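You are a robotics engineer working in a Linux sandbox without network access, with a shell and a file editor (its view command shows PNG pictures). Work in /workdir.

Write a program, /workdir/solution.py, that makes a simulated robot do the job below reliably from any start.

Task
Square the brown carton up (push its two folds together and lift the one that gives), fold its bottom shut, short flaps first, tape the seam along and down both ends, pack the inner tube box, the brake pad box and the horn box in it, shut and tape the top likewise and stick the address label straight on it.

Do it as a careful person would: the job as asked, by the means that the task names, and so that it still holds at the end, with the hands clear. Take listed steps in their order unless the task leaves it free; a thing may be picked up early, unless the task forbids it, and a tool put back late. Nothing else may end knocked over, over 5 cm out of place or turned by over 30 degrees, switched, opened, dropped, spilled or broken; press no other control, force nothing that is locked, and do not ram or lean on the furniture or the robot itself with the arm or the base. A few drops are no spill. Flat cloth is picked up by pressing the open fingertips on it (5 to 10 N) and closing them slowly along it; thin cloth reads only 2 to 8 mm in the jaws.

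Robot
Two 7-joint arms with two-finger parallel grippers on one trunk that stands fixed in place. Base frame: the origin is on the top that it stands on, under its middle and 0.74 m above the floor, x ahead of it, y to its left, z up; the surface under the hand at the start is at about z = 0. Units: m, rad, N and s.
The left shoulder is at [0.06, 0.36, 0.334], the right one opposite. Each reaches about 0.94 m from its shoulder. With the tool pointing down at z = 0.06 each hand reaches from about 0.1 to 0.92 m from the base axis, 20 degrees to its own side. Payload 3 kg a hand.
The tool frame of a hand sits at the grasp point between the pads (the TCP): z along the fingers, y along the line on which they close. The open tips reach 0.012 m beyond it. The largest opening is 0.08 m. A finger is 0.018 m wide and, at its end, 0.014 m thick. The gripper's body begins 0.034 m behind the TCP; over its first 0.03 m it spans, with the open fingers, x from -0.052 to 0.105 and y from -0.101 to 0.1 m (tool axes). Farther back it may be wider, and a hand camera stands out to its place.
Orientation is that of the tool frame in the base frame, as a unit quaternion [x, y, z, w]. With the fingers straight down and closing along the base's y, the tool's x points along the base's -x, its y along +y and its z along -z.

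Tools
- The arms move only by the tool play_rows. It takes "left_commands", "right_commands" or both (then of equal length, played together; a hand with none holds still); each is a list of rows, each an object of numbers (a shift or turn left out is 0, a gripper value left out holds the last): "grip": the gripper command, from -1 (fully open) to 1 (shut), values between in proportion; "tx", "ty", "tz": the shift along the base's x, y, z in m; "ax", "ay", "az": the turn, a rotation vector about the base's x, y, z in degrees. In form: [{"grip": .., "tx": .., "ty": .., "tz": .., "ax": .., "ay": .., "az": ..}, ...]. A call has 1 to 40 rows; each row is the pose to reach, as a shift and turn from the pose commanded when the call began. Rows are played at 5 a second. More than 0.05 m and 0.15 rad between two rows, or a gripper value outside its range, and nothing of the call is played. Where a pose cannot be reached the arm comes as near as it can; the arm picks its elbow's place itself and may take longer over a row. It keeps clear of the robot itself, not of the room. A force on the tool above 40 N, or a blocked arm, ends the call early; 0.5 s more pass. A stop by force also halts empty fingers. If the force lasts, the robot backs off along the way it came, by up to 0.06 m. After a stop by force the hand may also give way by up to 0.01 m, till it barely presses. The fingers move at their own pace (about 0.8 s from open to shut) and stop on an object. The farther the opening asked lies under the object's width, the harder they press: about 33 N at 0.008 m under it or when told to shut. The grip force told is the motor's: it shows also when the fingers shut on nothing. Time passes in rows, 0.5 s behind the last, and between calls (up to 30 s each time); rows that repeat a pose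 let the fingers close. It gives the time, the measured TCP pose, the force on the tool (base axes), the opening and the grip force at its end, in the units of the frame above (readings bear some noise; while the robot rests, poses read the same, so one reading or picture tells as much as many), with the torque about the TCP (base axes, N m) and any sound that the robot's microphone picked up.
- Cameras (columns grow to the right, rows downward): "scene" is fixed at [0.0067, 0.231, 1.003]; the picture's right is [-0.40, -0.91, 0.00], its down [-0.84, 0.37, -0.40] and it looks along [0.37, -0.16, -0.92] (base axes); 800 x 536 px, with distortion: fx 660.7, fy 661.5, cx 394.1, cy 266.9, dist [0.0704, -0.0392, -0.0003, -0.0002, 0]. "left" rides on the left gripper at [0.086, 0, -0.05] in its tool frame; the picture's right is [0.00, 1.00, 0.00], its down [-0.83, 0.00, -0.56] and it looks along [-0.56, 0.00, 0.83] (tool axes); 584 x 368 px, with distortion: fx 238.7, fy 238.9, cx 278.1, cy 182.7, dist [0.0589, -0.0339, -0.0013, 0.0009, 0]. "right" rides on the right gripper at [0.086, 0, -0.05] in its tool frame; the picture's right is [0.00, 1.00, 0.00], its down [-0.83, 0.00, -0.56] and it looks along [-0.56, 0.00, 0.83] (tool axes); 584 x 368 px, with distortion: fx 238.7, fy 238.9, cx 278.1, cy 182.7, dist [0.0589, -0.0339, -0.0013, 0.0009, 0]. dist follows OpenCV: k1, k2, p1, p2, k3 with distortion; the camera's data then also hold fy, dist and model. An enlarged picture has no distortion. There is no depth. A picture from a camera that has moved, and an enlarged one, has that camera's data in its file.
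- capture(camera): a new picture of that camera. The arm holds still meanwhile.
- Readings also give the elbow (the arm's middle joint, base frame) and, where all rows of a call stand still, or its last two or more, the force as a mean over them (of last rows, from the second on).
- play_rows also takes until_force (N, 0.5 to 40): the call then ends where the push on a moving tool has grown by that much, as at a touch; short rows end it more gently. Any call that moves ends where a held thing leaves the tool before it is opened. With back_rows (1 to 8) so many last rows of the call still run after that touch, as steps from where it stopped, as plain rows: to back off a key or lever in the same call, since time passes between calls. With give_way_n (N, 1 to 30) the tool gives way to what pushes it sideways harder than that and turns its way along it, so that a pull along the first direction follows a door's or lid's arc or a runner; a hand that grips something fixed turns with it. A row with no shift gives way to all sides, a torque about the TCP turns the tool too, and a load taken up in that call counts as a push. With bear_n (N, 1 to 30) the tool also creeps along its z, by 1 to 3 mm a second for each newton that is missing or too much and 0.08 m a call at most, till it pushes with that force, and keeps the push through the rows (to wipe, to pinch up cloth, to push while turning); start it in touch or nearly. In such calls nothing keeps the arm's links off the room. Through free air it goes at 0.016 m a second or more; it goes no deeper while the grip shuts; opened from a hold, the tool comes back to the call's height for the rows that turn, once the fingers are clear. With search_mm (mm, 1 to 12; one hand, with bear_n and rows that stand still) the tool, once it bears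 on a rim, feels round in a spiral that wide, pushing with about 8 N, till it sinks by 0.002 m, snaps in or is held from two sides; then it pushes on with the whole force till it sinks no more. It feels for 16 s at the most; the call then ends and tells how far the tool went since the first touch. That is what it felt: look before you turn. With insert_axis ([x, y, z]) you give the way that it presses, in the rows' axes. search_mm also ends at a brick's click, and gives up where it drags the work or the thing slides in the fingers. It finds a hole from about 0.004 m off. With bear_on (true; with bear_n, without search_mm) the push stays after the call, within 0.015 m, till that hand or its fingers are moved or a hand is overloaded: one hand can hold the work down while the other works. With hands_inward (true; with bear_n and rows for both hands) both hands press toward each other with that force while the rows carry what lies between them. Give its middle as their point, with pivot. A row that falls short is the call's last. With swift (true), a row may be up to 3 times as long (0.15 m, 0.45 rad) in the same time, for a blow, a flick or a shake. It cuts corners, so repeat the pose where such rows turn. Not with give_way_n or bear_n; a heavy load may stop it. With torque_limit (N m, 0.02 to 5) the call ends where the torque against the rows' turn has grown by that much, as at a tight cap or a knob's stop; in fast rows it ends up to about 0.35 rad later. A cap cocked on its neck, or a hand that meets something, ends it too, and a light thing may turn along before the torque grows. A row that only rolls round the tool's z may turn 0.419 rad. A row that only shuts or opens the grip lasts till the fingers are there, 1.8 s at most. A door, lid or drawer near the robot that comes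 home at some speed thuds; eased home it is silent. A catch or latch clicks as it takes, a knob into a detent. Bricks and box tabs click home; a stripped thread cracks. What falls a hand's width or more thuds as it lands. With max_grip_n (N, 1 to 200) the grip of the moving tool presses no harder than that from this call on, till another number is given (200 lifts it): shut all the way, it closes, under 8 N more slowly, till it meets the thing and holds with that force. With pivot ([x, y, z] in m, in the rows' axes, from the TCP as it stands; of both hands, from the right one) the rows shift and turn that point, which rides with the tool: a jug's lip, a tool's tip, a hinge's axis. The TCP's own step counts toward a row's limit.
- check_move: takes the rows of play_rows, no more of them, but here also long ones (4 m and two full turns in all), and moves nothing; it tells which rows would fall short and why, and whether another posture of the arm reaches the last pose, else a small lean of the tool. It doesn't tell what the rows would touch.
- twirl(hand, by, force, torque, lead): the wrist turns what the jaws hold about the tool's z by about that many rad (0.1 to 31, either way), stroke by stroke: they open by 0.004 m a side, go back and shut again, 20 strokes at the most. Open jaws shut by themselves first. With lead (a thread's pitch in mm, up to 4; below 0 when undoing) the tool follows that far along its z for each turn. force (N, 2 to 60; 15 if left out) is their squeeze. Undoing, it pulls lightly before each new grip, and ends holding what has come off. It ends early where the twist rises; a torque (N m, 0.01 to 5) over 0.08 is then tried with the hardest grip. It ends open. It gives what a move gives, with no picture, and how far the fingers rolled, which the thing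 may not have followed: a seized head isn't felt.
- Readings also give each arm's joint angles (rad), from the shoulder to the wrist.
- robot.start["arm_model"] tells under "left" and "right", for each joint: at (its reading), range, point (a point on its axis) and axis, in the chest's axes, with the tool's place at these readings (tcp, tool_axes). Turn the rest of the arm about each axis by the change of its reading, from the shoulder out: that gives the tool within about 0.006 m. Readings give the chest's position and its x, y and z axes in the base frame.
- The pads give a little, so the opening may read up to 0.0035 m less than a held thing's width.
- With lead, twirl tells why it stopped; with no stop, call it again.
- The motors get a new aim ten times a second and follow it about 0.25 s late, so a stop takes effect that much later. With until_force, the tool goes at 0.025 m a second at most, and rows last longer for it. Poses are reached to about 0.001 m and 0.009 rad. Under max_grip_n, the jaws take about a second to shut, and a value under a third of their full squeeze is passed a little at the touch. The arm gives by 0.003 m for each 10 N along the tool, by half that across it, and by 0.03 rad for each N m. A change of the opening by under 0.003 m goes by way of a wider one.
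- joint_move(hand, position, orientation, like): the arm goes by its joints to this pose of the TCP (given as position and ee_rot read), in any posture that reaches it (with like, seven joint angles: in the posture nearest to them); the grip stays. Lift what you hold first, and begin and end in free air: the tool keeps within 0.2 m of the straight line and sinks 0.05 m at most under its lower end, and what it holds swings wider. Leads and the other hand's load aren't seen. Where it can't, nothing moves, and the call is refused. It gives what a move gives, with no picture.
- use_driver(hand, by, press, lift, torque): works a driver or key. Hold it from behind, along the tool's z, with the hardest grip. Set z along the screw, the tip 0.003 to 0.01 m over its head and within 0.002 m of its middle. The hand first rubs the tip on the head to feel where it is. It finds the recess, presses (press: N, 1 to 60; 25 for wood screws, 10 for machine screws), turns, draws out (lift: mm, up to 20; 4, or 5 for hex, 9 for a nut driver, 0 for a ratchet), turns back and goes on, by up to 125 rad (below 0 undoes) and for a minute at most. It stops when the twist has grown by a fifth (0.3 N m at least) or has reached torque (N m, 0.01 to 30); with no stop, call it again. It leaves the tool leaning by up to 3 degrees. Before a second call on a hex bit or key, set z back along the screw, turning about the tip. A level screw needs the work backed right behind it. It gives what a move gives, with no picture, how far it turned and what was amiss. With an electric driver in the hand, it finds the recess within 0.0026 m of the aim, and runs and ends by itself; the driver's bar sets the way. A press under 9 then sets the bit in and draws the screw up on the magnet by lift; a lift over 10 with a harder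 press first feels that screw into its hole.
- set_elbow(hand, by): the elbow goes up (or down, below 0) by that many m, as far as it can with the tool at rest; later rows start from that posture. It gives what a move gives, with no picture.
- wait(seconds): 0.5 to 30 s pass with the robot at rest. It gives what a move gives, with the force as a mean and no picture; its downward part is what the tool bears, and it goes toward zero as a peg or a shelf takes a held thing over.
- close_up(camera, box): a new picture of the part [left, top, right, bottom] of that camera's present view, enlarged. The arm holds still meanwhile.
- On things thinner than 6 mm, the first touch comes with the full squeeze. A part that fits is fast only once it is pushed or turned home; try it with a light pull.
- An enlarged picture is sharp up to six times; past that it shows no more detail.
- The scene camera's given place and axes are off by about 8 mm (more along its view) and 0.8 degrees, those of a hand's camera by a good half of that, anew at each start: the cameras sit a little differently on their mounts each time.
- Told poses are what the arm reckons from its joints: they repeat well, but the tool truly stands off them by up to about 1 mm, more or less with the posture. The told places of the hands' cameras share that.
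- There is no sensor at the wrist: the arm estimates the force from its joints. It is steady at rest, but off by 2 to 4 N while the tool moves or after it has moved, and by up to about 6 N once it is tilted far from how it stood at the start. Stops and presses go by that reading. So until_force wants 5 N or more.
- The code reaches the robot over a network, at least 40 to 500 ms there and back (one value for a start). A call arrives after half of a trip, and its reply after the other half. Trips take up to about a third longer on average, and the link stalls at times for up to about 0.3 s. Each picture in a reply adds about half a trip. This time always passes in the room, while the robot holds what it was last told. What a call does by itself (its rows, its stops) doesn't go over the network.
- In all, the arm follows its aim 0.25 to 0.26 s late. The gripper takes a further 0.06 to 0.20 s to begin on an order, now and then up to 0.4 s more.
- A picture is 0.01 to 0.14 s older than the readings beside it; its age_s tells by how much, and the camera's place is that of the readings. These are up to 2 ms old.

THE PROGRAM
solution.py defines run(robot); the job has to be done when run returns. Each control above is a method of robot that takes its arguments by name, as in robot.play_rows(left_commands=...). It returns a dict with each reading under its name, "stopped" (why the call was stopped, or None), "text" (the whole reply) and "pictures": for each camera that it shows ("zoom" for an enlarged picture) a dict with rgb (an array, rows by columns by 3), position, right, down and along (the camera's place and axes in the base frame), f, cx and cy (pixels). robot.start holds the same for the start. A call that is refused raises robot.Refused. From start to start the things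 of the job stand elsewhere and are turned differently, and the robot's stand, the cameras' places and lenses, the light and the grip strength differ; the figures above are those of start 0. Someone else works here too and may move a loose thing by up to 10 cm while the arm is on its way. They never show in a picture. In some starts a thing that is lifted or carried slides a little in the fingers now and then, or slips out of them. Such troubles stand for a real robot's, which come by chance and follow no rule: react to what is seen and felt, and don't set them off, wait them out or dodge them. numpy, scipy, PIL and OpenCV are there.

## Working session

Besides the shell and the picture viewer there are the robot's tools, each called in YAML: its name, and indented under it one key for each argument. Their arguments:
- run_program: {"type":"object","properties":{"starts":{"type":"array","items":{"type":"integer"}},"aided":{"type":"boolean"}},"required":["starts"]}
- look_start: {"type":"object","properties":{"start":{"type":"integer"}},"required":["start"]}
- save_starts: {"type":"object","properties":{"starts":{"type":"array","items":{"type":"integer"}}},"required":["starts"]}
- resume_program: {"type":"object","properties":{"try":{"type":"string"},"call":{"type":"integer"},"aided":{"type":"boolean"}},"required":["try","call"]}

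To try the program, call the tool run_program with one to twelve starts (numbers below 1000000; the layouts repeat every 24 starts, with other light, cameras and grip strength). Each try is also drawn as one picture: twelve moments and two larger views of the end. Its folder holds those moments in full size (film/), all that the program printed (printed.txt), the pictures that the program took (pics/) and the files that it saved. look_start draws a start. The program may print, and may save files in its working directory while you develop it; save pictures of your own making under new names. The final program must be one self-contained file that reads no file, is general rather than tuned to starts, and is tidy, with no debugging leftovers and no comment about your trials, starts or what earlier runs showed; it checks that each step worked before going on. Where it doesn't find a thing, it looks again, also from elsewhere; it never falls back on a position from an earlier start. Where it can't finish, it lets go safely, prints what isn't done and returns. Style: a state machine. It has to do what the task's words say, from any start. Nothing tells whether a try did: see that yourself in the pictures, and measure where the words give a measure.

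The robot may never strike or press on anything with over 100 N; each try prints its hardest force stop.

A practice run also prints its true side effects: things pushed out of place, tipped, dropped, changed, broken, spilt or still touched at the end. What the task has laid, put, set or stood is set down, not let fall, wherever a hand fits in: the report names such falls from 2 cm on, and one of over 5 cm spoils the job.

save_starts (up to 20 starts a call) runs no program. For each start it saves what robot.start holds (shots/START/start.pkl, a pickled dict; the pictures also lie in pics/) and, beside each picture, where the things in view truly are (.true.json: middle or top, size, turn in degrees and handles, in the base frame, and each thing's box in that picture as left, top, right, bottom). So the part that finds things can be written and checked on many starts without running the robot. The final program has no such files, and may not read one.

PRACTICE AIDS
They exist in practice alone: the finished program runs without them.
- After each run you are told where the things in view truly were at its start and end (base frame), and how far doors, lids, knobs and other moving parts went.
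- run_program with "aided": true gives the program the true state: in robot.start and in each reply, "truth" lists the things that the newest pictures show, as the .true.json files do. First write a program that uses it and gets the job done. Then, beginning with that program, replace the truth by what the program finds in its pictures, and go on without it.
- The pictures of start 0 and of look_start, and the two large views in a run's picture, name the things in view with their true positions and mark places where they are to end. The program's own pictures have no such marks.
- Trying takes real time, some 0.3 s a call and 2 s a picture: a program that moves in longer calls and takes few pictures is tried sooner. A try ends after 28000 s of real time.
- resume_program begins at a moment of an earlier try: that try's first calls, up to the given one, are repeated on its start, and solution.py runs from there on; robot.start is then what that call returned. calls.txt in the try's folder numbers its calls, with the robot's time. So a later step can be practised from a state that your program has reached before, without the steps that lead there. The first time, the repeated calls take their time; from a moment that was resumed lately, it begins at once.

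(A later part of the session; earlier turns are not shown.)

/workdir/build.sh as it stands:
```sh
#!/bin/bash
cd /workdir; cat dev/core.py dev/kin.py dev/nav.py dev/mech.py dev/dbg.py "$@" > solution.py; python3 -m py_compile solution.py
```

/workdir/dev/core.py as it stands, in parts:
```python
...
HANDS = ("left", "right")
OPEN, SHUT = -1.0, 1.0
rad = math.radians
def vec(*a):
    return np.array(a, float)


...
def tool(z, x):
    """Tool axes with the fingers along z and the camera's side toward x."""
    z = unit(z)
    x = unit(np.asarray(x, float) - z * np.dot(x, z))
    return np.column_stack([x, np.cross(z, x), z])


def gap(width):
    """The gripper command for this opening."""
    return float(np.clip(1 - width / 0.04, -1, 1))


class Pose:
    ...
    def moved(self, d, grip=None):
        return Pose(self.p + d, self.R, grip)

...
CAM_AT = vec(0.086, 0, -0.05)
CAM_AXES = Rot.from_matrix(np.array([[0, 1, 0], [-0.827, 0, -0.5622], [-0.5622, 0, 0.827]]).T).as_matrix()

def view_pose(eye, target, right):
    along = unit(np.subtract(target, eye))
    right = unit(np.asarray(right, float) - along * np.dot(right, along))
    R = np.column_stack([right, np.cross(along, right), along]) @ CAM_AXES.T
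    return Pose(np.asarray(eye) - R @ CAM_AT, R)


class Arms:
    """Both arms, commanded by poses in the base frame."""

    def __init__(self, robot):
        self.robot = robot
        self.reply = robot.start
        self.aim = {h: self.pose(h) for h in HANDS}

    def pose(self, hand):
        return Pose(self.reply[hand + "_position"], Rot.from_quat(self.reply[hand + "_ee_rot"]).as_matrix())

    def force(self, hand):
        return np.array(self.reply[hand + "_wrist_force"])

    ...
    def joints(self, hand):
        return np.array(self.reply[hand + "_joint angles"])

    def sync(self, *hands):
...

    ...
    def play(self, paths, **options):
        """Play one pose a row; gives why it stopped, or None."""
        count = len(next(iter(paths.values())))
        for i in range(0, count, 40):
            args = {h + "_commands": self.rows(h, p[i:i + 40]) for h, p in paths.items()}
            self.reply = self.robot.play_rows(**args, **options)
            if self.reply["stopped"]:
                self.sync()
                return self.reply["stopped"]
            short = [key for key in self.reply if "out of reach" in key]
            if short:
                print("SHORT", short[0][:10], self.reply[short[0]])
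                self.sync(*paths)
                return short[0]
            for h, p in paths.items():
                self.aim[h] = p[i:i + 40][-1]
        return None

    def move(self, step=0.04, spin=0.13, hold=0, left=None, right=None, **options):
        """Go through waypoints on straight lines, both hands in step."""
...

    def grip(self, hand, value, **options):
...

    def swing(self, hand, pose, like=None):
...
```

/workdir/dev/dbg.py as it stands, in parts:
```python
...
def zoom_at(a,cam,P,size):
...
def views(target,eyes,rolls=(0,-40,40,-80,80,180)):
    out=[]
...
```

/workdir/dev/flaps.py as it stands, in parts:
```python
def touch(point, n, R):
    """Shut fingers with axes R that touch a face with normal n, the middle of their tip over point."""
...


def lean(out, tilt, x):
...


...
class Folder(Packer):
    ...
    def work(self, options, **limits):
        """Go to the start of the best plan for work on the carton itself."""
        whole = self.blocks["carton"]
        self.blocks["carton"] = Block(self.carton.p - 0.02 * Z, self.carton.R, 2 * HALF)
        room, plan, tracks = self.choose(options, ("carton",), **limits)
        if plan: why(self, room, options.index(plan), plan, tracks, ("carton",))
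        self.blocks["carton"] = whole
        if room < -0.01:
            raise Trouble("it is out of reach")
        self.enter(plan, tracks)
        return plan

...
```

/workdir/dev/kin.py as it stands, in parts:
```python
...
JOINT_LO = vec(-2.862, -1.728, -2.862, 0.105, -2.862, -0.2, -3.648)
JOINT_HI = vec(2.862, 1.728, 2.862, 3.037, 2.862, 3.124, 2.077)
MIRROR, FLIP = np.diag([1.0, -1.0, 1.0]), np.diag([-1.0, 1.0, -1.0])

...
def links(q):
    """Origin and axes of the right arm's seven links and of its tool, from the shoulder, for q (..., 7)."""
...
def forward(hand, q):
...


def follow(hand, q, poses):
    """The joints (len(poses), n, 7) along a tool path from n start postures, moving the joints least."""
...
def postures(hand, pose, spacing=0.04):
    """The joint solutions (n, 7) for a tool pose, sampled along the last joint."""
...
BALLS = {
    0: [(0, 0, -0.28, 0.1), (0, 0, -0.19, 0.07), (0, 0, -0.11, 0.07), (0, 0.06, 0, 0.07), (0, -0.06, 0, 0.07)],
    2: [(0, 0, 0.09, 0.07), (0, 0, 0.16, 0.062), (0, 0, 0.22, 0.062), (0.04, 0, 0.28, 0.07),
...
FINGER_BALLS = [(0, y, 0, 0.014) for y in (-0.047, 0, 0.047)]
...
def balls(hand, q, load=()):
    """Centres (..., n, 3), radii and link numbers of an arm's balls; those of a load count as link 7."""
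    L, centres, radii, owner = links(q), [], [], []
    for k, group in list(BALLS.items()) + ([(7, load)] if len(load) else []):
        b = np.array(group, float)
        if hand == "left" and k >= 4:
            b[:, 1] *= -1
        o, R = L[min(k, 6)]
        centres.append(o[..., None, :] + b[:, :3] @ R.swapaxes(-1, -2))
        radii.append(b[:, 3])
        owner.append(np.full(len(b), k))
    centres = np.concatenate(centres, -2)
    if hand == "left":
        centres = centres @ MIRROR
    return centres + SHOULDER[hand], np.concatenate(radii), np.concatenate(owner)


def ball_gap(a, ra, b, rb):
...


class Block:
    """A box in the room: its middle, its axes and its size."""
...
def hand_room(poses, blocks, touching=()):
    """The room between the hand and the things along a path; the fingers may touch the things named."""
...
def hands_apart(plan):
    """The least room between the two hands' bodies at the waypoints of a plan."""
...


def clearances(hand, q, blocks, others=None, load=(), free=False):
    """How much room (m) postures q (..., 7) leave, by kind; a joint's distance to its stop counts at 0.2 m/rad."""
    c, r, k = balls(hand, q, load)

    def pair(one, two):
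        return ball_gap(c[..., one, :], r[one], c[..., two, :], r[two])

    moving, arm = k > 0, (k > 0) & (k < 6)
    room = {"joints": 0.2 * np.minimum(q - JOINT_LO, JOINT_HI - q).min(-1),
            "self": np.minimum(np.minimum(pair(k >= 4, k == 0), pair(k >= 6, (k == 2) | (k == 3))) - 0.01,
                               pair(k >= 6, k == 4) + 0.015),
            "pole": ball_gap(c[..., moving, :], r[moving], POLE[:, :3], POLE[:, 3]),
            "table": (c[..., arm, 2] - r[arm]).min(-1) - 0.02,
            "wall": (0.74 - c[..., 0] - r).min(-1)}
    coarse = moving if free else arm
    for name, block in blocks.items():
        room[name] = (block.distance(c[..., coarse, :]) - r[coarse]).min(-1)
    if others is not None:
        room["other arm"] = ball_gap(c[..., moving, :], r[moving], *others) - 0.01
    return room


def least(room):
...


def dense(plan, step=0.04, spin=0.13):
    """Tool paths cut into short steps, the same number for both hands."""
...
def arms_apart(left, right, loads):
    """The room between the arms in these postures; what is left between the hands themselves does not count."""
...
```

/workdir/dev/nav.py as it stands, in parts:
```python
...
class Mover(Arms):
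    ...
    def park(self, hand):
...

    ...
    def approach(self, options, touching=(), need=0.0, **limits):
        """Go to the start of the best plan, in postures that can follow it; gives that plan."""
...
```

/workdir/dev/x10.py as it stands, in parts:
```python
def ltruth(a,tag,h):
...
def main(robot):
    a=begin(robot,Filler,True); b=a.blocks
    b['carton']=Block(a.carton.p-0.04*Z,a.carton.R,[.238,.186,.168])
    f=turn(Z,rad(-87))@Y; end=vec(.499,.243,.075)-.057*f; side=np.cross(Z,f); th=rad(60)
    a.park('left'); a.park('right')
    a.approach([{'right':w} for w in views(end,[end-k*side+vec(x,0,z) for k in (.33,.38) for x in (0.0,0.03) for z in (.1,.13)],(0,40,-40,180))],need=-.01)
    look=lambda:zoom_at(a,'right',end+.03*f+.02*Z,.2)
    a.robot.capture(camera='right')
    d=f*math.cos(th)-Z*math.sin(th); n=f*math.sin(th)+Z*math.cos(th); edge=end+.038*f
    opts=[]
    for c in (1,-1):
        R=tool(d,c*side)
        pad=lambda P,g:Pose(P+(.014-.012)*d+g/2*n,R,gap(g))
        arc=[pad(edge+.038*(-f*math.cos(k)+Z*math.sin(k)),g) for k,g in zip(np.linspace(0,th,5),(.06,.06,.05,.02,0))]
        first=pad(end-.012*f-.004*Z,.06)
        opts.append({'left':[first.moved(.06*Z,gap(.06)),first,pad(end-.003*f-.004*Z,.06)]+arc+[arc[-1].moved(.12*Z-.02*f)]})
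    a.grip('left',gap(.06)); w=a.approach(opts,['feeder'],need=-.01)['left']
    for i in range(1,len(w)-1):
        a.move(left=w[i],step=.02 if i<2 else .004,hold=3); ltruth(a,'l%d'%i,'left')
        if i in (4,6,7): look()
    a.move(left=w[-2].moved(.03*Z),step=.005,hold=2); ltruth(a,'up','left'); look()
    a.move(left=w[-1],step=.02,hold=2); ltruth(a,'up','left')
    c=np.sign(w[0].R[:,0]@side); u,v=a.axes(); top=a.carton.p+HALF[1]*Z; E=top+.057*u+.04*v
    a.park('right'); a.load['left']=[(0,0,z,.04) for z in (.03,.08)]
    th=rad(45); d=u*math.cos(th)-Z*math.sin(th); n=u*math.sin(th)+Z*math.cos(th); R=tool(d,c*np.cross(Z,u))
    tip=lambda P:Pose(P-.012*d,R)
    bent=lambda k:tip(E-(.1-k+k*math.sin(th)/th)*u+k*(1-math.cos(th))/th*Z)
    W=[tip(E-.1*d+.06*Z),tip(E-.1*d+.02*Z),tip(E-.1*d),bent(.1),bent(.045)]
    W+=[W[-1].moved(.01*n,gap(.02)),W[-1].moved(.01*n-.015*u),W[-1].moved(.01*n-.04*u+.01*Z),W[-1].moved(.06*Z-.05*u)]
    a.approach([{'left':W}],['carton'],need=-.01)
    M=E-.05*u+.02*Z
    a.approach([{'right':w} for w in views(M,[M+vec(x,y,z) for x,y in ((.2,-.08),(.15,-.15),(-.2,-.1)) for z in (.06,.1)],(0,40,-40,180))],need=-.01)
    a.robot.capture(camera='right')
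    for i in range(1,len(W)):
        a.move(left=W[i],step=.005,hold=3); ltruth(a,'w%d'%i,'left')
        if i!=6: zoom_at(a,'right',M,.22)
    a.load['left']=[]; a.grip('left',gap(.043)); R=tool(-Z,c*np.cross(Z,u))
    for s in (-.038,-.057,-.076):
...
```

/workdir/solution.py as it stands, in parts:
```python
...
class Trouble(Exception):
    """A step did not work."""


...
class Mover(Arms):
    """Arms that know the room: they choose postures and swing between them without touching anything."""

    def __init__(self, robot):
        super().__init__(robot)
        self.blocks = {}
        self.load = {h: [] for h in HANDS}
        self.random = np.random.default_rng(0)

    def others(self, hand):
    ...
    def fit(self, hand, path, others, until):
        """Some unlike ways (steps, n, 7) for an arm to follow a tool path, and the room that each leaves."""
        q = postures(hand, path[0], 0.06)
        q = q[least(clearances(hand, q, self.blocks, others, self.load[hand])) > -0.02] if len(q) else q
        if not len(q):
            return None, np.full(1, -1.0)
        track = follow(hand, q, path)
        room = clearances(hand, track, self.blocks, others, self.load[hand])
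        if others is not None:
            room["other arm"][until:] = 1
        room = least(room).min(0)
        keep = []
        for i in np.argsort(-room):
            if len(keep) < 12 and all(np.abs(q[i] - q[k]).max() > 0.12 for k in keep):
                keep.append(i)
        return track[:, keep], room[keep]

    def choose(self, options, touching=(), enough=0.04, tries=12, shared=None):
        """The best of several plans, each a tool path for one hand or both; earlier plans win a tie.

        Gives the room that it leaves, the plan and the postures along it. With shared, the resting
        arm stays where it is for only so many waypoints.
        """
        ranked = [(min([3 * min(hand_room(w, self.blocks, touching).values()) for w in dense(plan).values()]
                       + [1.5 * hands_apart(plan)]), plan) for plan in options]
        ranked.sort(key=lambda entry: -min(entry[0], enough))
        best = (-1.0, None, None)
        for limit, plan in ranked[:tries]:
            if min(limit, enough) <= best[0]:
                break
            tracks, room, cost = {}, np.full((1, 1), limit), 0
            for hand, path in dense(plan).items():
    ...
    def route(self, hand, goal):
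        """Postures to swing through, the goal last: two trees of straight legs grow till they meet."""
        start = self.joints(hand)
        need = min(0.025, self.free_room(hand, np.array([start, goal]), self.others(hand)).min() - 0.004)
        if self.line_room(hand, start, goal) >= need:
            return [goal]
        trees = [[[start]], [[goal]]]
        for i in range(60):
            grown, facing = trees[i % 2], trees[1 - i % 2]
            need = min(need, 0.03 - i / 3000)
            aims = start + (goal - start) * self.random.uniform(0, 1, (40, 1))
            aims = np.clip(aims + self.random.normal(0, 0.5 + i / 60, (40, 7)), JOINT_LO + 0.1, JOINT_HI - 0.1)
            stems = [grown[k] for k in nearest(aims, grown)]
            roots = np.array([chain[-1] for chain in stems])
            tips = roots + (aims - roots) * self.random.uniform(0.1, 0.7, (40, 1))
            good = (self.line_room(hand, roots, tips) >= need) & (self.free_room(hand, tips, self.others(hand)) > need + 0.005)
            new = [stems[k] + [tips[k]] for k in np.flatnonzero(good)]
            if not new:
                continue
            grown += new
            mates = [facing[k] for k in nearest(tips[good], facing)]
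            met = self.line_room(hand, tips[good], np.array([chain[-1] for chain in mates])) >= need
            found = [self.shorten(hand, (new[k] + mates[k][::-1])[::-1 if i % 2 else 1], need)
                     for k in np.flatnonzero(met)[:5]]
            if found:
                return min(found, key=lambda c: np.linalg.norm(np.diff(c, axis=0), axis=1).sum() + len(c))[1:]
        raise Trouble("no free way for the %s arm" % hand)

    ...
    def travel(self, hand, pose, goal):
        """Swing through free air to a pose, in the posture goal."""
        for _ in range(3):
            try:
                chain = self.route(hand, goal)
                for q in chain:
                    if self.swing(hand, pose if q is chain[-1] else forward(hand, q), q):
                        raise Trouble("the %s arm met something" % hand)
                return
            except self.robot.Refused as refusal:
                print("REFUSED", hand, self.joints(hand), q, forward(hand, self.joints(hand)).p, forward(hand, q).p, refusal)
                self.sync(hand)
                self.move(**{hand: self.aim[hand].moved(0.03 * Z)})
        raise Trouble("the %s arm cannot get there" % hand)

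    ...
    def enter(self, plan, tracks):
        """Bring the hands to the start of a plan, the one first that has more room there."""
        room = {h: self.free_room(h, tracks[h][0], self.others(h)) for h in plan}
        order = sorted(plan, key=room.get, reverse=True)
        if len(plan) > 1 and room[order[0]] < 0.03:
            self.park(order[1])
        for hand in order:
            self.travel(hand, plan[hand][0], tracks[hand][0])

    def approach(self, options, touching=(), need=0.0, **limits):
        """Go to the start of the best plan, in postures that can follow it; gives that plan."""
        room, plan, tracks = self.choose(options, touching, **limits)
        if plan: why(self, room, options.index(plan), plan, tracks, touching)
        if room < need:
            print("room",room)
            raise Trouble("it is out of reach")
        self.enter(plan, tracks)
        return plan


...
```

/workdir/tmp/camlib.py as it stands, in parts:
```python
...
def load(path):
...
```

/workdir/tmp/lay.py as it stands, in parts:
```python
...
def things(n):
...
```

View /workdir/tmp/m.png

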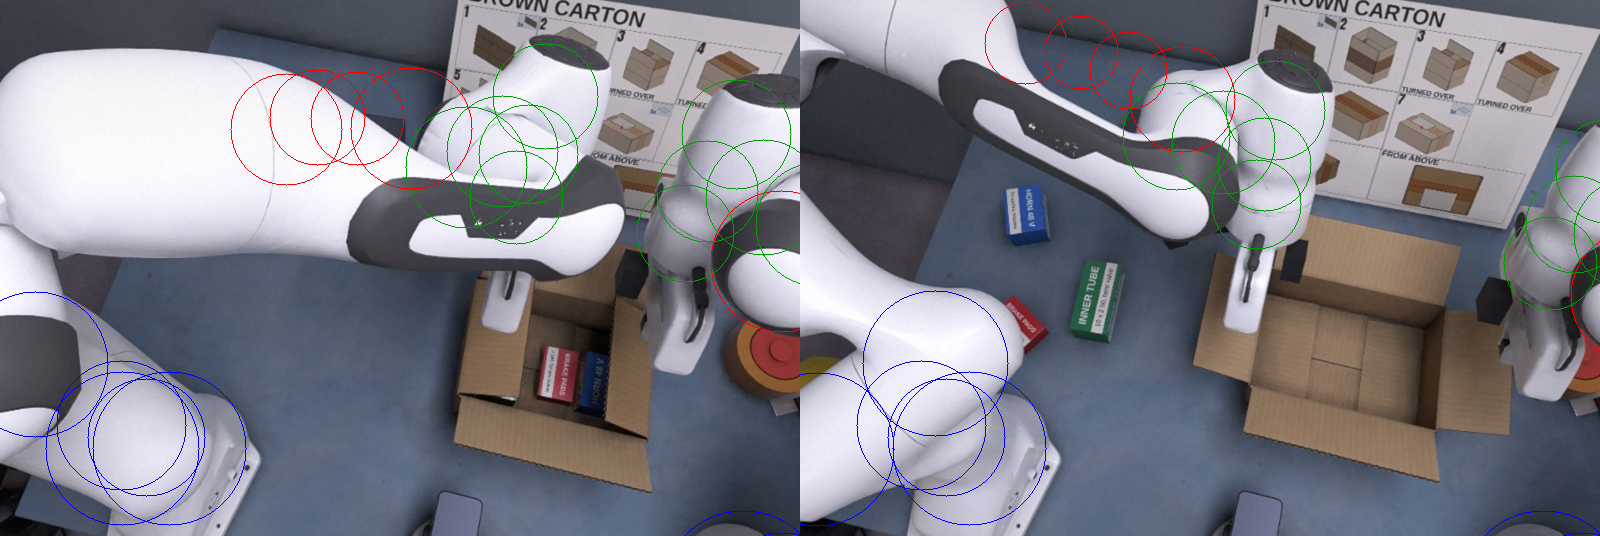

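```bash
cd /workdir
python3 - <<'E'
s=open('dev/kin.py').read()
s=s.replace('''        if hand == "left" and k >= 4:
            b[:, 1] *= -1
''','''        if hand == "left" and k == 7:
            b[:, 1] *= -1
''').replace("(0, 0.06, 0, 0.07), (0, -0.06, 0, 0.07)]","(0, 0.068, 0, 0.07), (0, -0.068, 0, 0.07)]")
open('dev/kin.py','w').write(s)
s=open('dev/x10.py').read()
i=s.index("    a.approach([{'left':W}]")
s=s[:i]+'''    opts=[]
    for t,x in itertools.product((20,35),(1,-1)):
        P=touch(E-.014*u,Z,lean(u,t,x*u)); opts.append({'left':W,'right':[P.moved(.09*Z+.05*u,SHUT)]*4+[P.moved(.02*Z)]+[P.moved(-.003*Z)]*4})
    a.grip('right',SHUT); w=a.work(opts)
    for i in range(1,len(W)):
        a.move(left=W[i],step=.005,hold=2) if i<5 else None
        if i==4: a.move(right=w['right'][4],step=.02)
        if i==5: a.move(right=w['right'][5],step=.005,hold=3); print(a.force('right'))
        a.move(left=W[i],step=.005,hold=3) if i>=5 else None
        ltruth(a,'w%d'%i,'left')
        if i>3: zoom_at(a,'scene',E-.05*u,.25); a.robot.capture(camera='right')
    a.move(right=w['right'][0],step=.02); ltruth(a,'off','left'); a.park('left');  a.park('right'); zoom_at(a,'scene',E-.05*u,.25); ltruth(a,'off','left')
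'''
s=s.replace("E=top+.057*u+.04*v","E=top+.057*u+.04*v; a.blocks['carton'].p[2]-=0").replace("th=rad(45); d=u*","th=rad(55); d=u*")
s=s.replace("    a.approach([{'right':w} for w in views(end,","    0 and a.approach([{'right':w} for w in views(end,").replace("look=lambda:zoom_at(a,'right',end+.03*f+.02*Z,.2)","look=lambda:0").replace("    a.robot.capture(camera='right')\n    d=f","    d=f")
open('dev/x10.py','w').write(s)
E
./build.sh dev/flaps.py dev/pack.py dev/e9.py dev/x10.py && python3 tmp/dry.py 12 runs/035_start12 14 2>&1 | cut -c1-200 | grep  'approach\|CRASH\|SHORT\|REF\|room'
```

```text
approach #0 15 apart 1000 |l carton 15@2/13 self 29@12/13 hand at tube 17
approach #2 25 apart 18 arms 31 |l self 25@2/13 joints 31@12/13 hand at carton 31 |r self 25@6/13 joints 25@0/13 hand at carton 37
```

resume_program:
  try: "035_start12"
  call: 205
  aided: true

```text
start 12: the program ran to its end; ended at 474 s after 43 calls; force stops 0; side effects: none; picture: runs/040_start12/film.png
truly, at the start (base frame, m): brown carton middle [0.371, 0.019, 0.002], turned -94.0 degrees; inner tube box middle [0.284, 0.276, 0.025], turned 4.0 degrees; brown carton inside top [0.327, 0.022, 0.084], turned -94.0 degrees; brake pad box middle [0.227, 0.378, 0.015], turned -121.0 degrees; horn box middle [0.392, 0.42, 0.023], turned -157.0 degrees; address label middle [0.499, 0.243, 0.075], turned -87.0 degrees; carton leaflet middle [0.634, -0.075, 0.133], turned -89.0 degrees; brown carton front top flap middle [0.462, 0.014, 0.002], turned to 0.0 degrees (shut 90.0, open 0.0); brown carton left top flap middle [0.461, 0.049, 0.008], turned to 0.0 degrees (shut 90.0, open 0.0); brown carton back top flap middle [0.452, -0.146, 0.011], turned to 0.0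 degrees (shut 90.0, open 0.0); brown carton left wall middle [0.373, 0.054, 0.008], turned to 2.0 degrees (shut 90.0, open 0.0); brown carton back wall middle [0.361, -0.14, 0.011], turned to 178.0 degrees (shut 90.0, open 0.0); label feeder middle [0.525, 0.244, 0.038], turned -87.0 degrees; brown carton left bottom flap middle [0.286, 0.06, 0.008], turned to 0.0 degrees (shut 90.0, open 0.0); brown carton front bottom flap middle [0.28, 0.025, 0.002], turned to 0.0 degrees (shut 90.0, open 0.0); brown carton back bottom flap middle [0.27, -0.134, 0.011], turned to 0.0 degrees (shut 90.0, open 0.0)
truly, at the end (base frame, m): brown carton middle [0.198, 0.006, 0.132], turned -89.0 degrees; inner tube box middle [0.284, 0.276, 0.025], turned 4.0 degrees; brown carton inside top [0.28, 0.007, 0.176], turned -89.0 degrees; brake pad box middle [0.227, 0.378, 0.015], turned -121.0 degrees; horn box middle [0.392, 0.42, 0.023], turned -157.0 degrees; address label middle [0.32, 0.013, 0.184], turned -179.0 degrees; red tape gun middle [0.327, -0.4, 0.029], turned 28.0 degrees; label feeder middle [0.525, 0.244, 0.038], turned -87.0 degrees; brown carton left wall middle [0.279, 0.121, 0.132], turned to 87.7 degrees (shut 90.0, open 0.0); brown carton right wall middle [0.282, -0.113, 0.132], turned to 87.7 degrees (shut 90.0, open 0.0)
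truly, parts that move: brown carton front top flap turns from 90 (shut) to 0 (open) degrees: 0 at the start, 0 to 0.8 on the way, 0.5 at the end; brown carton left top flap turns from 90 (shut) to 0 (open) degrees: 0 at the start, 0 to 0 on the way, 0 at the end; brown carton back top flap turns from 90 (shut) to 0 (open) degrees: 0 at the start, 0 to 1.1 on the way, 1 at the end; brown carton left wall turns from 90 (shut) to 0 (open) degrees: 2 at the start, 2 to 87.7 on the way, 87.7 at the end; brown carton back wall turns from 90 (shut) to 0 (open) degrees: 178 at the start, 92.3 to 178 on the way, 92.3 at the end; brown carton left bottom flap turns from 90 (shut) to 0 (open) degrees: 0 at the start, 0 to 89.9 on the way, 89.9 at the end; brown carton front bottom flap turns from 90 (shut) to 0 (open) degrees: 0 at the start, 0 to 90.2 on the way, 90.1 at the end; brown carton back bottom flap turns from 90 (shut) to 0 (open) degrees: 0 at the start, 0 to 90.2 on the way, 90.1 at the end
sense t=399 c=[279  4 132] yaw-89.3 up-1:0 al=88 bB=90 fB=90 lB=90 rB=90 
approach #0 15 apart 1000 |l carton 15@2/13 self 29@12/13 hand at tube 17
l1 p [0.457 0.241 0.084] F [-1.   0.2  1.9] w0.0600  [[0.499, 0.243, 0.075], -87.0, 0, [0.075, 0.076]] 
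l2 p [0.466 0.241 0.084] F [-2.  -0.4  1. ] w0.0600  [[0.499, 0.243, 0.075], -87.0, 0, [0.075, 0.076]] 
l3 p [0.469 0.242 0.088] F [-2.2  0.   1.2] w0.0600  [[0.499, 0.243, 0.076], -87.0, 0, [0.075, 0.076]] 
l4 p [0.47  0.242 0.098] F [-0.7 -0.7  0.4] w0.0600  [[0.5, 0.243, 0.081], -87.0, 0, [0.075, 0.086]] 
l5 p [0.47  0.242 0.105] F [-0.4 -0.9 -0.7] w0.0500  [[0.502, 0.243, 0.085], -87.0, 2, [0.075, 0.095]] 
l6 p [0.463 0.242 0.105] F [-1.3  0.1  0.7] w0.0199  [[0.503, 0.243, 0.091], -87.0, 18, [0.075, 0.107]] 
l7 p [0.462 0.241 0.106] F [-1.6  0.2  0.1] w0.0004  [[0.503, 0.243, 0.096], -87.0, 13, [0.075, 0.117]] 
up p [0.462 0.241 0.136] F [-1.1  0.7  1.5] w0.0004  [[0.498, 0.243, 0.111], -87.0, 40, [0.075, 0.146]] 
up p [0.442 0.24  0.226] F [-1.3 -1.  -1.2] w0.0004  [[0.46, 0.241, 0.185], -87.0, 67, [0.133, 0.237]] 
approach #2 25 apart 18 arms 31 |l self 25@2/13 joints 31@12/13 hand at carton 31 |r self 25@6/13 joints 25@0/13 hand at carton 37
w1 p [0.319 0.011 0.297] F [-0.5 -1.   0.6] w0.0004  [[0.32, -0.01, 0.257], -179.0, 63, [0.207, 0.307]] 
w2 p [0.319 0.011 0.277] F [-0.9 -0.8  0.9] w0.0004  [[0.319, -0.01, 0.237], -179.0, 63, [0.187, 0.287]] 
w3 p [0.319 0.04  0.239] F [-1.4 -1.9  1.7] w0.0004  [[0.319, 0.002, 0.217], -179.0, 35, [0.184, 0.25]] 
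w4 p [0.319 0.048 0.215] F [-0.7 -1.3  1. ] w0.0004  [[0.32, 0.006, 0.204], -179.0, 12, [0.184, 0.225]] 
[-2.7  0.6  5.6]
w5 p [0.319 0.04  0.22 ] F [-1.9 -1.   1. ] w0.0203  [[0.32, 0.008, 0.205], -179.0, 25, [0.184, 0.226]] 
w6 p [0.318 0.054 0.22 ] F [-2.  -1.6 -0.5] w0.0203  [[0.32, 0.01, 0.2], -179.0, 17, [0.184, 0.217]] 
w7 p [0.318 0.08  0.23 ] F [-0.7 -1.5  0.9] w0.0203  [[0.32, 0.014, 0.184], -179.0, 0, [0.184, 0.184]] 
w8 p [0.318 0.098 0.274] F [-1.1 -0.8  1.2] w0.0203  [[0.32, 0.014, 0.184], -179.0, 0, [0.184, 0.184]] 
off p [0.318 0.098 0.274] F [-0.7 -0.8  0.7] w0.0203  [[0.32, 0.013, 0.184], -179.0, 0, [0.184, 0.184]] 
off p [0.42  0.467 0.36 ] F [ 0.3 -1.1  0. ] w0.0203  [[0.32, 0.013, 0.184], -179.0, 0, [0.184, 0.184]]
```

```bash
cd /workdir
python3 tmp/mont.py tmp/m.png 6 330 $(for i in $(seq 0 23); do echo shots/$i/pics/000_scene.png; done); python3 -c "
import cv2;print(cv2.__version__,hasattr(cv2,'SIFT_create'))
import sys; sys.path.insert(0,'tmp')
from lay import things
print([things(n)['horn box']['foot_top_z'] for n in range(0,24,2)])
print([(t['centre'][:2],t['yaw'],t['size']) for t in (things(n)['carton leaflet'] for n in (0,1,7,11))])
import pickle; p=pickle.load(open('shots/3/start.pkl','rb')); print({k:(v if k!='rgb' else v.shape) for k,v in p['pictures']['left'].items()})"
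```

```text
4.12.0 True
[[0.0, 0.045], [0.0, 0.045], [0.0, 0.045], [0.0, 0.045], [0.0, 0.045], [0.0, 0.045], [0.0, 0.045], [0.0, 0.045], [0.0, 0.045], [0.0, 0.045], [0.0, 0.045], [0.0, 0.045]]
[([0.626, -0.042], -92.0, [0.42, 0.193, 0.265]), ([0.601, -0.149], -87.0, [0.42, 0.193, 0.265]), ([0.625, -0.106], -84.0, [0.42, 0.193, 0.265]), ([0.585, 0.028], -101.0, [0.42, 0.193, 0.265])]
{'position': array([0.3305, 0.5265, 0.3187]), 'right': array([-0.0038,  1.    , -0.0024]), 'down': array([0.8257, 0.0046, 0.5641]), 'along': array([ 5.642e-01,  2.000e-04, -8.257e-01]), 'f': 238.7, 'cx': 278.1, 'cy': 182.7, 'fy': 238.9, 'dist': array([ 0.0589, -0.0339, -0.0013,  0.0009,  0.    ]), 'model': 'radial', 'age_s': 0.024, 'rgb': (368, 584, 3)}
```

View /workdir/tmp/m.png

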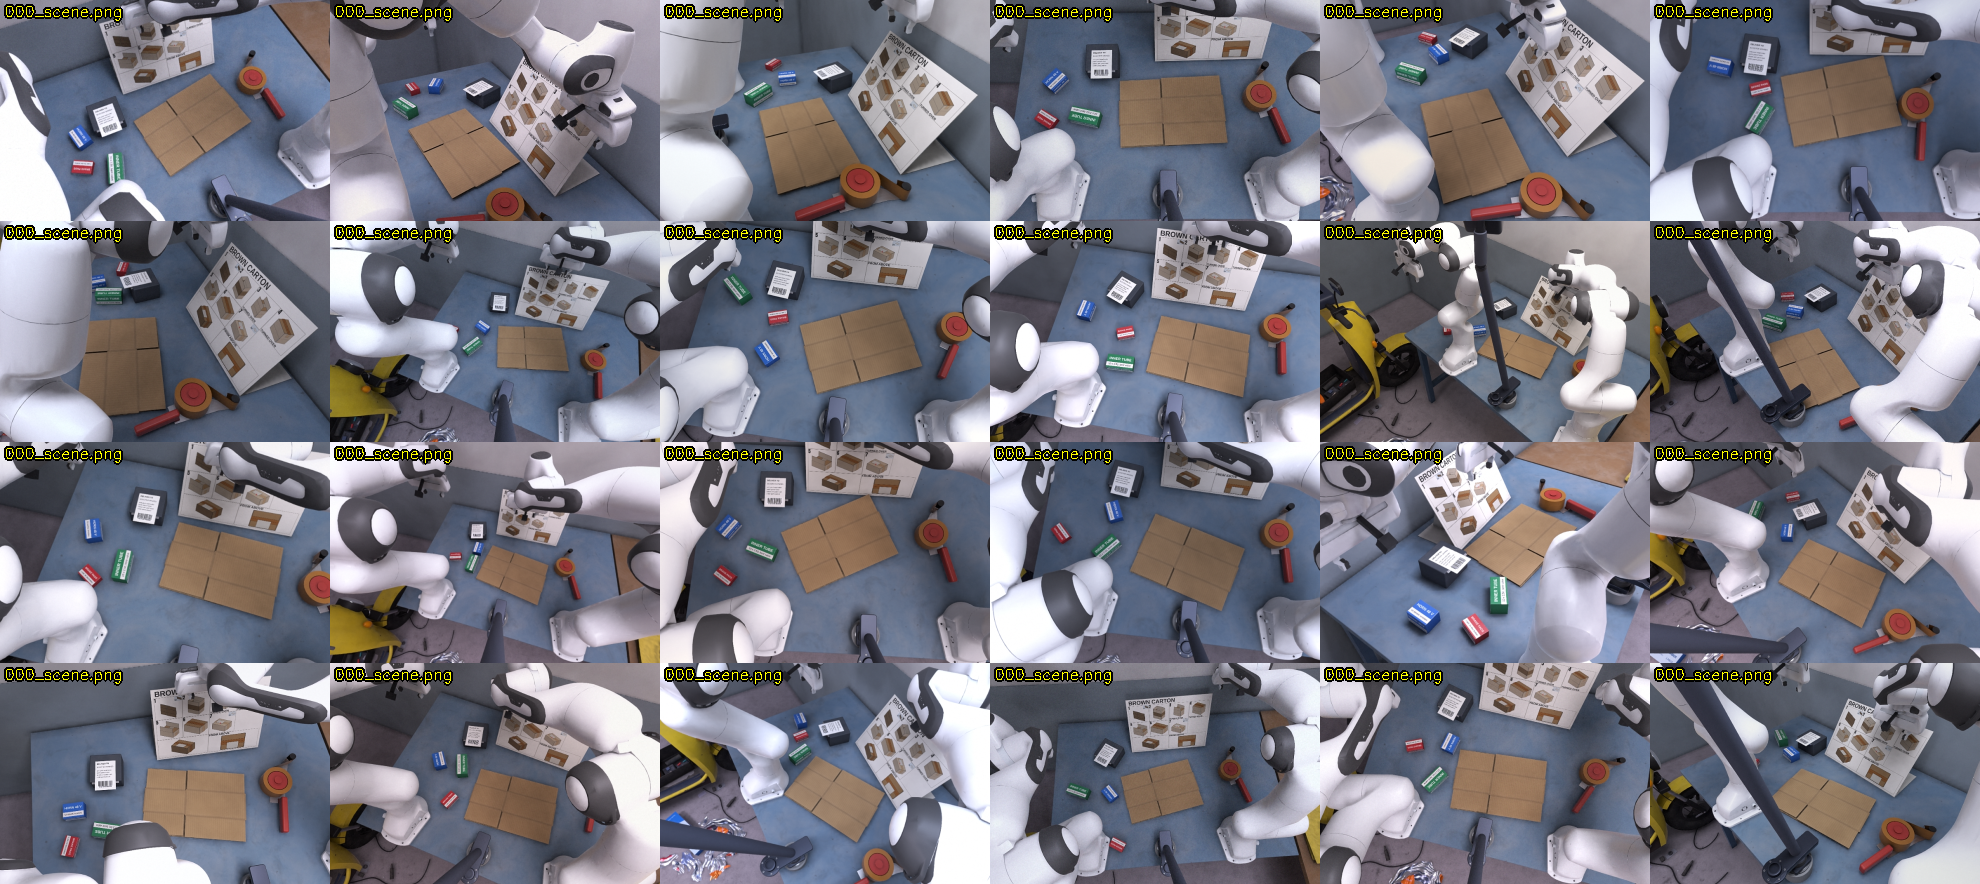

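```bash
cd /workdir
mkdir -p src && cp dev/core.py src/core.py && cp dev/kin.py src/kin.py && python3 - <<'E'
s=open('/workdir/src/core.py').read()
a=s.index('def view_pose'); b=s.index('class Arms')
s=s[:a]+'''def view_pose(target, side, tilt, distance):
    """The tool pose from which the hand's camera sees target, standing off the vertical by tilt degrees toward side."""
    along, right = lean(side, tilt, side)[:, 2], np.cross(side, Z)
    R = np.column_stack([right, np.cross(along, right), along]) @ CAM_AXES.T
    return Pose(target - distance * along - R @ CAM_AT, R)


'''+s[b:]
s=s.replace('''def gap(width):''','''def lean(side, tilt, x):
    """Axes of a tool that points down and leans by tilt degrees toward side."""
    return tool(-Z * math.cos(rad(tilt)) - side * math.sin(rad(tilt)), x)


def heading(degrees):
    return vec(math.cos(rad(degrees)), math.sin(rad(degrees)), 0)


def gap(width):''')
s=s.replace('''                print("SHORT", short[0][:10], self.reply[short[0]])\n''','')
open('/workdir/src/core.py','w').write(s)
E
cat > src/nav.py <<'E'


class Trouble(Exception):
    """A step did not work."""


def other(hand):
    return HANDS[hand == "left"]


def nearest(postures, chains):
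    return np.linalg.norm(postures[:, None] - np.array([chain[-1] for chain in chains]), axis=-1).argmin(1)


class Mover(Arms):
    """Arms that know the room: they choose postures and swing between them without touching anything."""

    def __init__(self, robot):
        super().__init__(robot)
        self.blocks = {}
        self.load = {h: [] for h in HANDS}
        self.busy = set()
        self.random = np.random.default_rng(0)

    def others(self, hand):
        h = other(hand)
        return balls(h, self.joints(h), self.load[h] + FINGER_BALLS)[:2]

    def free_room(self, hand, q):
        """The room (..., kinds) that postures leave in free air, fingers and load included."""
        load = self.load[hand] + FINGER_BALLS
        c, r, _ = balls(hand, q, load)
        room = clearances(hand, q, self.blocks, self.others(hand), load, free=True)
        room["joints"], room["self"] = room["joints"] + 0.02, room["self"] + 0.01
        return np.stack(list(room.values()) + [(c[..., 5:, 2] - r[5:]).min(-1)], -1)

    def fit(self, hand, path, blocks, others, until):
        """Some unlike ways (steps, n, 7) for an arm to follow a tool path, and the room that each leaves."""
        q = postures(hand, path[0], 0.06)
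        q = q[least(clearances(hand, q, blocks, others, self.load[hand])) > -0.02] if len(q) else q
        if not len(q):
            return None, np.full(1, -1.0)
        track = follow(hand, q, path)
        room = clearances(hand, track, blocks, others, self.load[hand])
        if others is not None:
            room["other arm"][until:] = 1
        room = least(room).min(0)
        keep = []
        for i in np.argsort(-room):
            if len(keep) < 12 and all(np.abs(q[i] - q[k]).max() > 0.12 for k in keep):
                keep.append(i)
        return track[:, keep], room[keep]

    def choose(self, options, touching=(), instead=None, enough=0.025, tries=12, shared=None):
        """The best of several plans, each a tool path for one hand or both; earlier plans win a tie.

        Gives the room that it leaves, the plan and the postures along it. The fingers may touch the
        things named in touching, and instead replaces blocks (None: leaves one out). A busy arm stays
        where it is, with shared for only so many waypoints.
        """
        blocks = {name: block for name, block in {**self.blocks, **(instead or {})}.items() if block is not None}
        ranked = [(min([3 * min(hand_room(w, blocks, touching).values()) for w in dense(plan).values()]
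                       + [1.5 * hands_apart(plan)]), plan) for plan in options]
        ranked.sort(key=lambda entry: -min(entry[0], enough))
        best = (-1.0, None, None)
        for limit, plan in ranked[:tries]:
            if min(limit, enough) <= best[0]:
                break
            tracks, room, cost = {}, np.full((1, 1), limit), 0
            for hand, path in dense(plan).items():
                others = None if other(hand) in plan else self.others(hand) if other(hand) in self.busy \
                    else balls(other(hand), PARKED, FINGER_BALLS)[:2]
                until = len(dense({hand: plan[hand][:shared]})[hand])
                tracks[hand], margin = self.fit(hand, path, blocks, others, until)
                shape = (-1, 1) if hand == "left" else (1, -1)
                room = np.minimum(room, margin.reshape(shape))
                if room.max() <= best[0]:
                    break
                cost = cost + np.linalg.norm(tracks[hand][0] - self.joints(hand), axis=1).reshape(shape)
            else:
                if len(plan) > 1:
                    apart = arms_apart(tracks["left"][:, :, None], tracks["right"][:, None], self.load)
                    room = np.minimum(room, apart.min(0))
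                pick = np.unravel_index((np.minimum(room, enough) + 0.2 * room - 0.002 * cost).argmax(), room.shape)
                if room[pick] > best[0]:
                    best = (min(room[pick], enough), plan, {h: t[:, pick[HANDS.index(h)]] for h, t in tracks.items()})
        return best

    def line_free(self, hand, a, b, need):
        """Whether straight joint paths from a to b (both (..., 7)) leave the room needed."""
        t = np.linspace(0, 1, 25).reshape((-1,) + (1,) * max(np.ndim(a), np.ndim(b)))
        q = a + (b - a) * t
        tcp = links(q)[-1][0]
        stray = np.linalg.norm(tcp - tcp[0] - (tcp[-1] - tcp[0]) * t, axis=-1).max(0) > 0.19
        sinks = tcp[..., 2].min(0) < np.minimum(tcp[0, ..., 2], tcp[-1, ..., 2]) - 0.045
        return ~stray & ~sinks & (self.free_room(hand, q) >= need).all((0, -1))

    def route(self, hand, goal, wish):
        """Postures to swing through, the goal last: two trees of straight legs grow till they meet."""
        start = self.joints(hand)
        need = np.minimum(wish, self.free_room(hand, np.array([start, goal])).min(0) - 0.003)
        if self.line_free(hand, start, goal, need):
            return [goal]
        trees = [[[start]], [[goal]]]
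        for i in range(80):
            grown, facing = trees[i % 2], trees[1 - i % 2]
            need = np.minimum(need, wish + 0.005 - i / 4000)
            aims = start + (goal - start) * self.random.uniform(0, 1, (40, 1))
            aims = np.clip(aims + self.random.normal(0, 0.5 + i / 80, (40, 7)), JOINT_LO + 0.1, JOINT_HI - 0.1)
            stems = [grown[k] for k in nearest(aims, grown)]
            roots = np.array([chain[-1] for chain in stems])
            tips = roots + (aims - roots) * self.random.uniform(0.1, 0.7, (40, 1))
            good = self.line_free(hand, roots, tips, need) & (self.free_room(hand, tips) > need + 0.005).all(-1)
            new = [stems[k] + [tips[k]] for k in np.flatnonzero(good)]
            if not new:
                continue
            grown += new
            mates = [facing[k] for k in nearest(tips[good], facing)]
            met = self.line_free(hand, tips[good], np.array([chain[-1] for chain in mates]), need)
            found = [self.shorten(hand, (new[k] + mates[k][::-1])[::-1 if i % 2 else 1], need)
                     for k in np.flatnonzero(met)[:5]]
            if found:
                return min(found, key=lambda c: np.linalg.norm(np.diff(c, axis=0), axis=1).sum() + len(c))[1:]
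        return None

    def shorten(self, hand, chain, need):
        out, i = [chain[0]], 0
        while i < len(chain) - 1:
            free = self.line_free(hand, chain[i], np.array(chain[i + 1:]), need)
            i += 1 + max(np.flatnonzero(free), default=0)
            out.append(chain[i])
        return out

    def travel(self, hand, pose, goal):
        """Swing through free air to a pose, in the posture goal."""
        if np.abs(goal - self.joints(hand)).max() < 0.25 and np.linalg.norm(pose.p - self.aim[hand].p) < 0.03:
            return self.go(**{hand: pose.moved(0)})
        for wish in (0.028, 0.04, 0.05, 0.025):
            chain = self.route(hand, goal, wish)
            try:
                for q in chain or ():
                    self.check(self.swing(hand, pose if q is chain[-1] else forward(hand, q), q))
                if chain:
                    return
            except self.robot.Refused:
                self.sync(hand)
            if other(hand) not in self.busy and not self.parked(other(hand)):
                self.busy.add(hand)
                try:
                    self.park(other(hand))
                finally:
                    self.busy.discard(hand)
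            else:
                self.move(**{hand: self.aim[hand].moved(0.03 * Z)})
        raise Trouble("the %s arm finds no way" % hand)

    def check(self, stop):
        if stop:
            raise Trouble(stop)

    def go(self, **how):
        """A move that has to reach its end."""
        self.check(self.move(**how))

    def parked(self, hand):
        return np.abs(self.joints(hand) - PARKED).max() < 0.2

    def park(self, hand):
        if not self.parked(hand):
            self.travel(hand, forward(hand, PARKED), PARKED)

    def enter(self, plan, tracks):
        """Bring the hands to the start of a plan, the one first that has more room there."""
        room = {h: ball_gap(*balls(h, t[::3], self.load[h])[:2], *self.others(h)) for h, t in tracks.items()}
        order = sorted(plan, key=lambda h: -room[h][0])
        first = order[0]
        if other(first) not in self.busy and (room[first][0] if len(plan) > 1 else room[first].min()) < 0.05:
            self.park(other(first))
        self.travel(first, plan[first][0], tracks[first][0])
        if len(plan) > 1:
            self.busy.add(first)
            try:
                self.travel(order[1], plan[order[1]][0], tracks[order[1]][0])
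            finally:
                self.busy.discard(first)

    def approach(self, options, need=0.0, **limits):
        """Go to the start of the best plan, in postures that can follow it; gives that plan."""
        room, plan, tracks = self.choose(options, **limits)
        if room < need:
            raise Trouble("it is out of reach")
        self.enter(plan, tracks)
        return plan
E
python3 - <<'E'
import numpy as np
g={}; exec(open('/workdir/src/core.py').read()+open('/workdir/src/kin.py').read(),g)
for q in ([-.45,-.3,0,2.1,0,1.34,-.45],[-.6,-.35,0,2.1,0,1.39,-.6]): print(g['forward']('left',q).p, g['forward']('left',q).R.round(2).tolist())
import pickle
print([np.round(pickle.load(open('/workdir/shots/%d/start.pkl'%n,'rb'))[h+'_position'],2).tolist() for n in range(0,24,3) for h in ('left','right')])
E
```

```text
[0.48002474 0.56289508 0.44630399] [[-1.0, -0.0, 0.0], [0.0, 1.0, 0.0], [-0.0, 0.0, -1.0]]
[0.43142441 0.61410511 0.46480362] [[-1.0, -0.0, 0.0], [0.0, 1.0, 0.0], [-0.0, 0.0, -1.0]]
[[0.42, 0.51, 0.35], [0.56, 0.01, 0.32], [0.42, 0.53, 0.27], [0.56, 0.01, 0.31], [0.32, 0.44, 0.35], [0.57, 0.09, 0.29], [0.45, 0.45, 0.35], [0.55, -0.03, 0.33], [0.46, 0.49, 0.31], [0.54, -0.03, 0.3], [0.38, 0.55, 0.29], [0.56, 0.06, 0.3], [0.07, 0.78, 0.27], [0.59, 0.09, 0.34], [0.39, 0.53, 0.3], [0.69, -0.36, 0.3]]
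```

```bash
cd /workdir && sed -i 's/^MIRROR, FLIP = /PARKED = vec(-0.42, -0.3, 0, 2.18, 0, 1.26, -0.42)\nMIRROR, FLIP = /' src/kin.py && cat > mk.sh <<'E'
#!/bin/sh
# usage: ./mk.sh files...  -> solution.py
cd /workdir && cat "$@" > solution.py
E
chmod +x mk.sh && cat > src/devbase.py <<'E'


np.set_printoptions(precision=3, suppress=True, linewidth=200)
import pickle as _pk, traceback as _tb
def truth(r): return {t['name']:t for t in r.get('truth',[])}
class Logged:
    def __init__(s,robot): s._r=robot; s.start=robot.start; s.Refused=robot.Refused; s.dry=getattr(type(robot),'dry_',False); s.log=[('start',{},{k:v for k,v in robot.start.items() if k!='pictures'})]
    def __getattr__(s,n):
        def call(**k):
            try: r=getattr(s._r,n)(**k)
            except s.Refused as e:
                print('REFUSED',n,k.get('hand',''),np.round(k.get('like',0),2),e); s.log.append(('refused',k,{})); raise
            s.log.append((n,k,{q:v for q,v in r.items() if q!='pictures'}))
            for q in r:
                if 'out of reach' in q: print('SHORT',q[:10],r[q])
            return r
        return call
def why(a,total,index,plan,tracks,touching=(),instead=None):
    blocks={n:b for n,b in {**a.blocks,**(instead or {})}.items() if b is not None}
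    s='  plan #%d %.0f'%(index,1e3*total)+(' apart %.0f arms %.0f'%(1e3*hands_apart(plan),1e3*arms_apart(tracks['left'],tracks['right'],a.load).min()) if len(plan)>1 else '')
    for hand,Q in tracks.items():
        room=clearances(hand,Q,blocks,a.others(hand) if len(plan)==1 and other(hand) in a.busy else None,a.load[hand])
        k=sorted(room,key=lambda n:room[n].min())[:2]; hr=hand_room(dense(plan)[hand],blocks,touching); h=min(hr,key=hr.get)
        s+=' |%s '%hand[0]+' '.join('%s %.0f@%d/%d'%(n,1e3*room[n].min(),room[n].argmin(),len(Q)) for n in k)+' %s %.0f'%(h,1e3*hr[h])
    return s
def run(robot):
    L=Logged(robot)
    try: main(L)
    except Exception as e:
        f=_tb.extract_tb(e.__traceback__); print('CRASH',repr(e),[(x.name,x.lineno) for x in f[1:]])
    finally:
        if not L.dry: _pk.dump(L.log,open('log.pkl','wb'))
E
cat > dev/y1.py <<'E'
SURVEY = {"left": [((0.28, 0.42), 0, 5), ((0.32, 0.1), 90, 25), ((0.34, 0.08), 180, 25), ((0.3, 0.12), 0, 30)],
          "right": [((0.3, -0.35), 0, 5), ((0.32, -0.08), -90, 25), ((0.36, -0.08), 180, 25), ((0.3, -0.08), 0, 30)]}
def main(robot):
    a=Mover(robot)
    a.blocks={'leaflet':Block((.64,-.05,.1),np.eye(3),(.22,.7,.34)),'things':Block((.3,.1,0),np.eye(3),(.7,1.4,.2))}
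    a.move(**{h:a.aim[h].moved(Z*max(.01,.38-a.aim[h].p[2]),OPEN) for h in HANDS})
    for h in HANDS[::-1]:
        for xy,side,tilt in SURVEY[h]:
            opts=[{h:[view_pose(vec(*xy,0),heading(side+d),tilt,.45)]} for d in (0,20,-20,40,-40)]
            room,plan,tr=a.choose(opts); print(why(a,room,opts.index(plan),plan,tr)) if robot.dry else 0
            a.enter(plan,tr); robot.capture(camera=h)
E
./mk.sh src/core.py src/kin.py src/nav.py src/devbase.py dev/y1.py; for n in 0 18 21; do python3 tmp/dry.py $n; done
```

```text
  plan #4 17 |r self 17@0/1 joints 17@0/1 hand at leaflet 212
  plan #0 25 |r self 77@0/1 joints 87@0/1 hand at leaflet 150
  plan #0 25 |r joints 87@0/1 self 87@0/1 hand at things 231
  plan #0 25 |r self 51@0/1 joints 136@0/1 hand at leaflet 93
  plan #4 12 |l joints 12@0/1 pole 22@0/1 hand at things 248
  plan #0 25 |l self 74@0/1 joints 85@0/1 hand at leaflet 150
  plan #0 25 |l joints 81@0/1 self 83@0/1 hand at things 231
  plan #0 25 |l self 51@0/1 joints 123@0/1 hand at leaflet 93
  plan #4 17 |r self 17@0/1 joints 17@0/1 hand at leaflet 212
  plan #0 25 |r self 77@0/1 joints 87@0/1 hand at leaflet 150
  plan #0 25 |r joints 87@0/1 self 87@0/1 hand at things 231
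  plan #0 25 |r self 51@0/1 joints 136@0/1 hand at leaflet 93
  plan #4 12 |l joints 12@0/1 pole 22@0/1 hand at things 248
  plan #0 25 |l self 74@0/1 joints 85@0/1 hand at leaflet 150
  plan #0 25 |l joints 81@0/1 self 83@0/1 hand at things 231
  plan #0 25 |l self 51@0/1 joints 123@0/1 hand at leaflet 93
  plan #4 17 |r self 17@0/1 joints 17@0/1 hand at leaflet 212
  plan #0 25 |r self 77@0/1 joints 87@0/1 hand at leaflet 150
  plan #0 25 |r joints 87@0/1 self 87@0/1 hand at things 231
  plan #0 25 |r self 51@0/1 joints 136@0/1 hand at leaflet 93
  plan #4 12 |l joints 12@0/1 pole 22@0/1 hand at things 248
  plan #0 25 |l self 74@0/1 joints 85@0/1 hand at leaflet 150
  plan #0 25 |l joints 81@0/1 self 83@0/1 hand at things 231
  plan #0 25 |l self 51@0/1 joints 123@0/1 hand at leaflet 93
```

```bash
cd /workdir && python3 - <<'E'
s=open('dev/y1.py').read()
s='''SURVEY = {"left": [((0.33, 0.45), 180, -5), ((0.28, 0.3), 0, 27), ((0.32, 0.1), 90, 25), ((0.34, 0.05), 180, 15)],
          "right": [((0.33, -0.38), 180, -5), ((0.28, -0.2), 0, 27), ((0.32, -0.05), -90, 25), ((0.34, -0.05), 180, 15)]}
'''+s[s.index('def main'):]
open('dev/y1.py','w').write(s)
E
./mk.sh src/core.py src/kin.py src/nav.py src/devbase.py dev/y1.py; for n in 0; do time python3 tmp/dry.py $n; done
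```

```text
  plan #0 25 |r self 86@0/1 wall 132@0/1 hand at leaflet 104
  plan #0 25 |r self 51@0/1 joints 80@0/1 hand at leaflet 129
  plan #0 25 |r self 80@0/1 joints 95@0/1 hand at leaflet 150
  plan #0 25 |r self 87@0/1 joints 133@0/1 hand at leaflet 211
  plan #0 25 |l self 87@0/1 wall 132@0/1 hand at leaflet 141
  plan #0 25 |l self 51@0/1 joints 69@0/1 hand at leaflet 129
  plan #0 25 |l self 74@0/1 joints 85@0/1 hand at leaflet 150
  plan #0 25 |l self 87@0/1 joints 133@0/1 hand at leaflet 211
real	0m0.358s
user	0m0.527s
sys	0m0.036s
```

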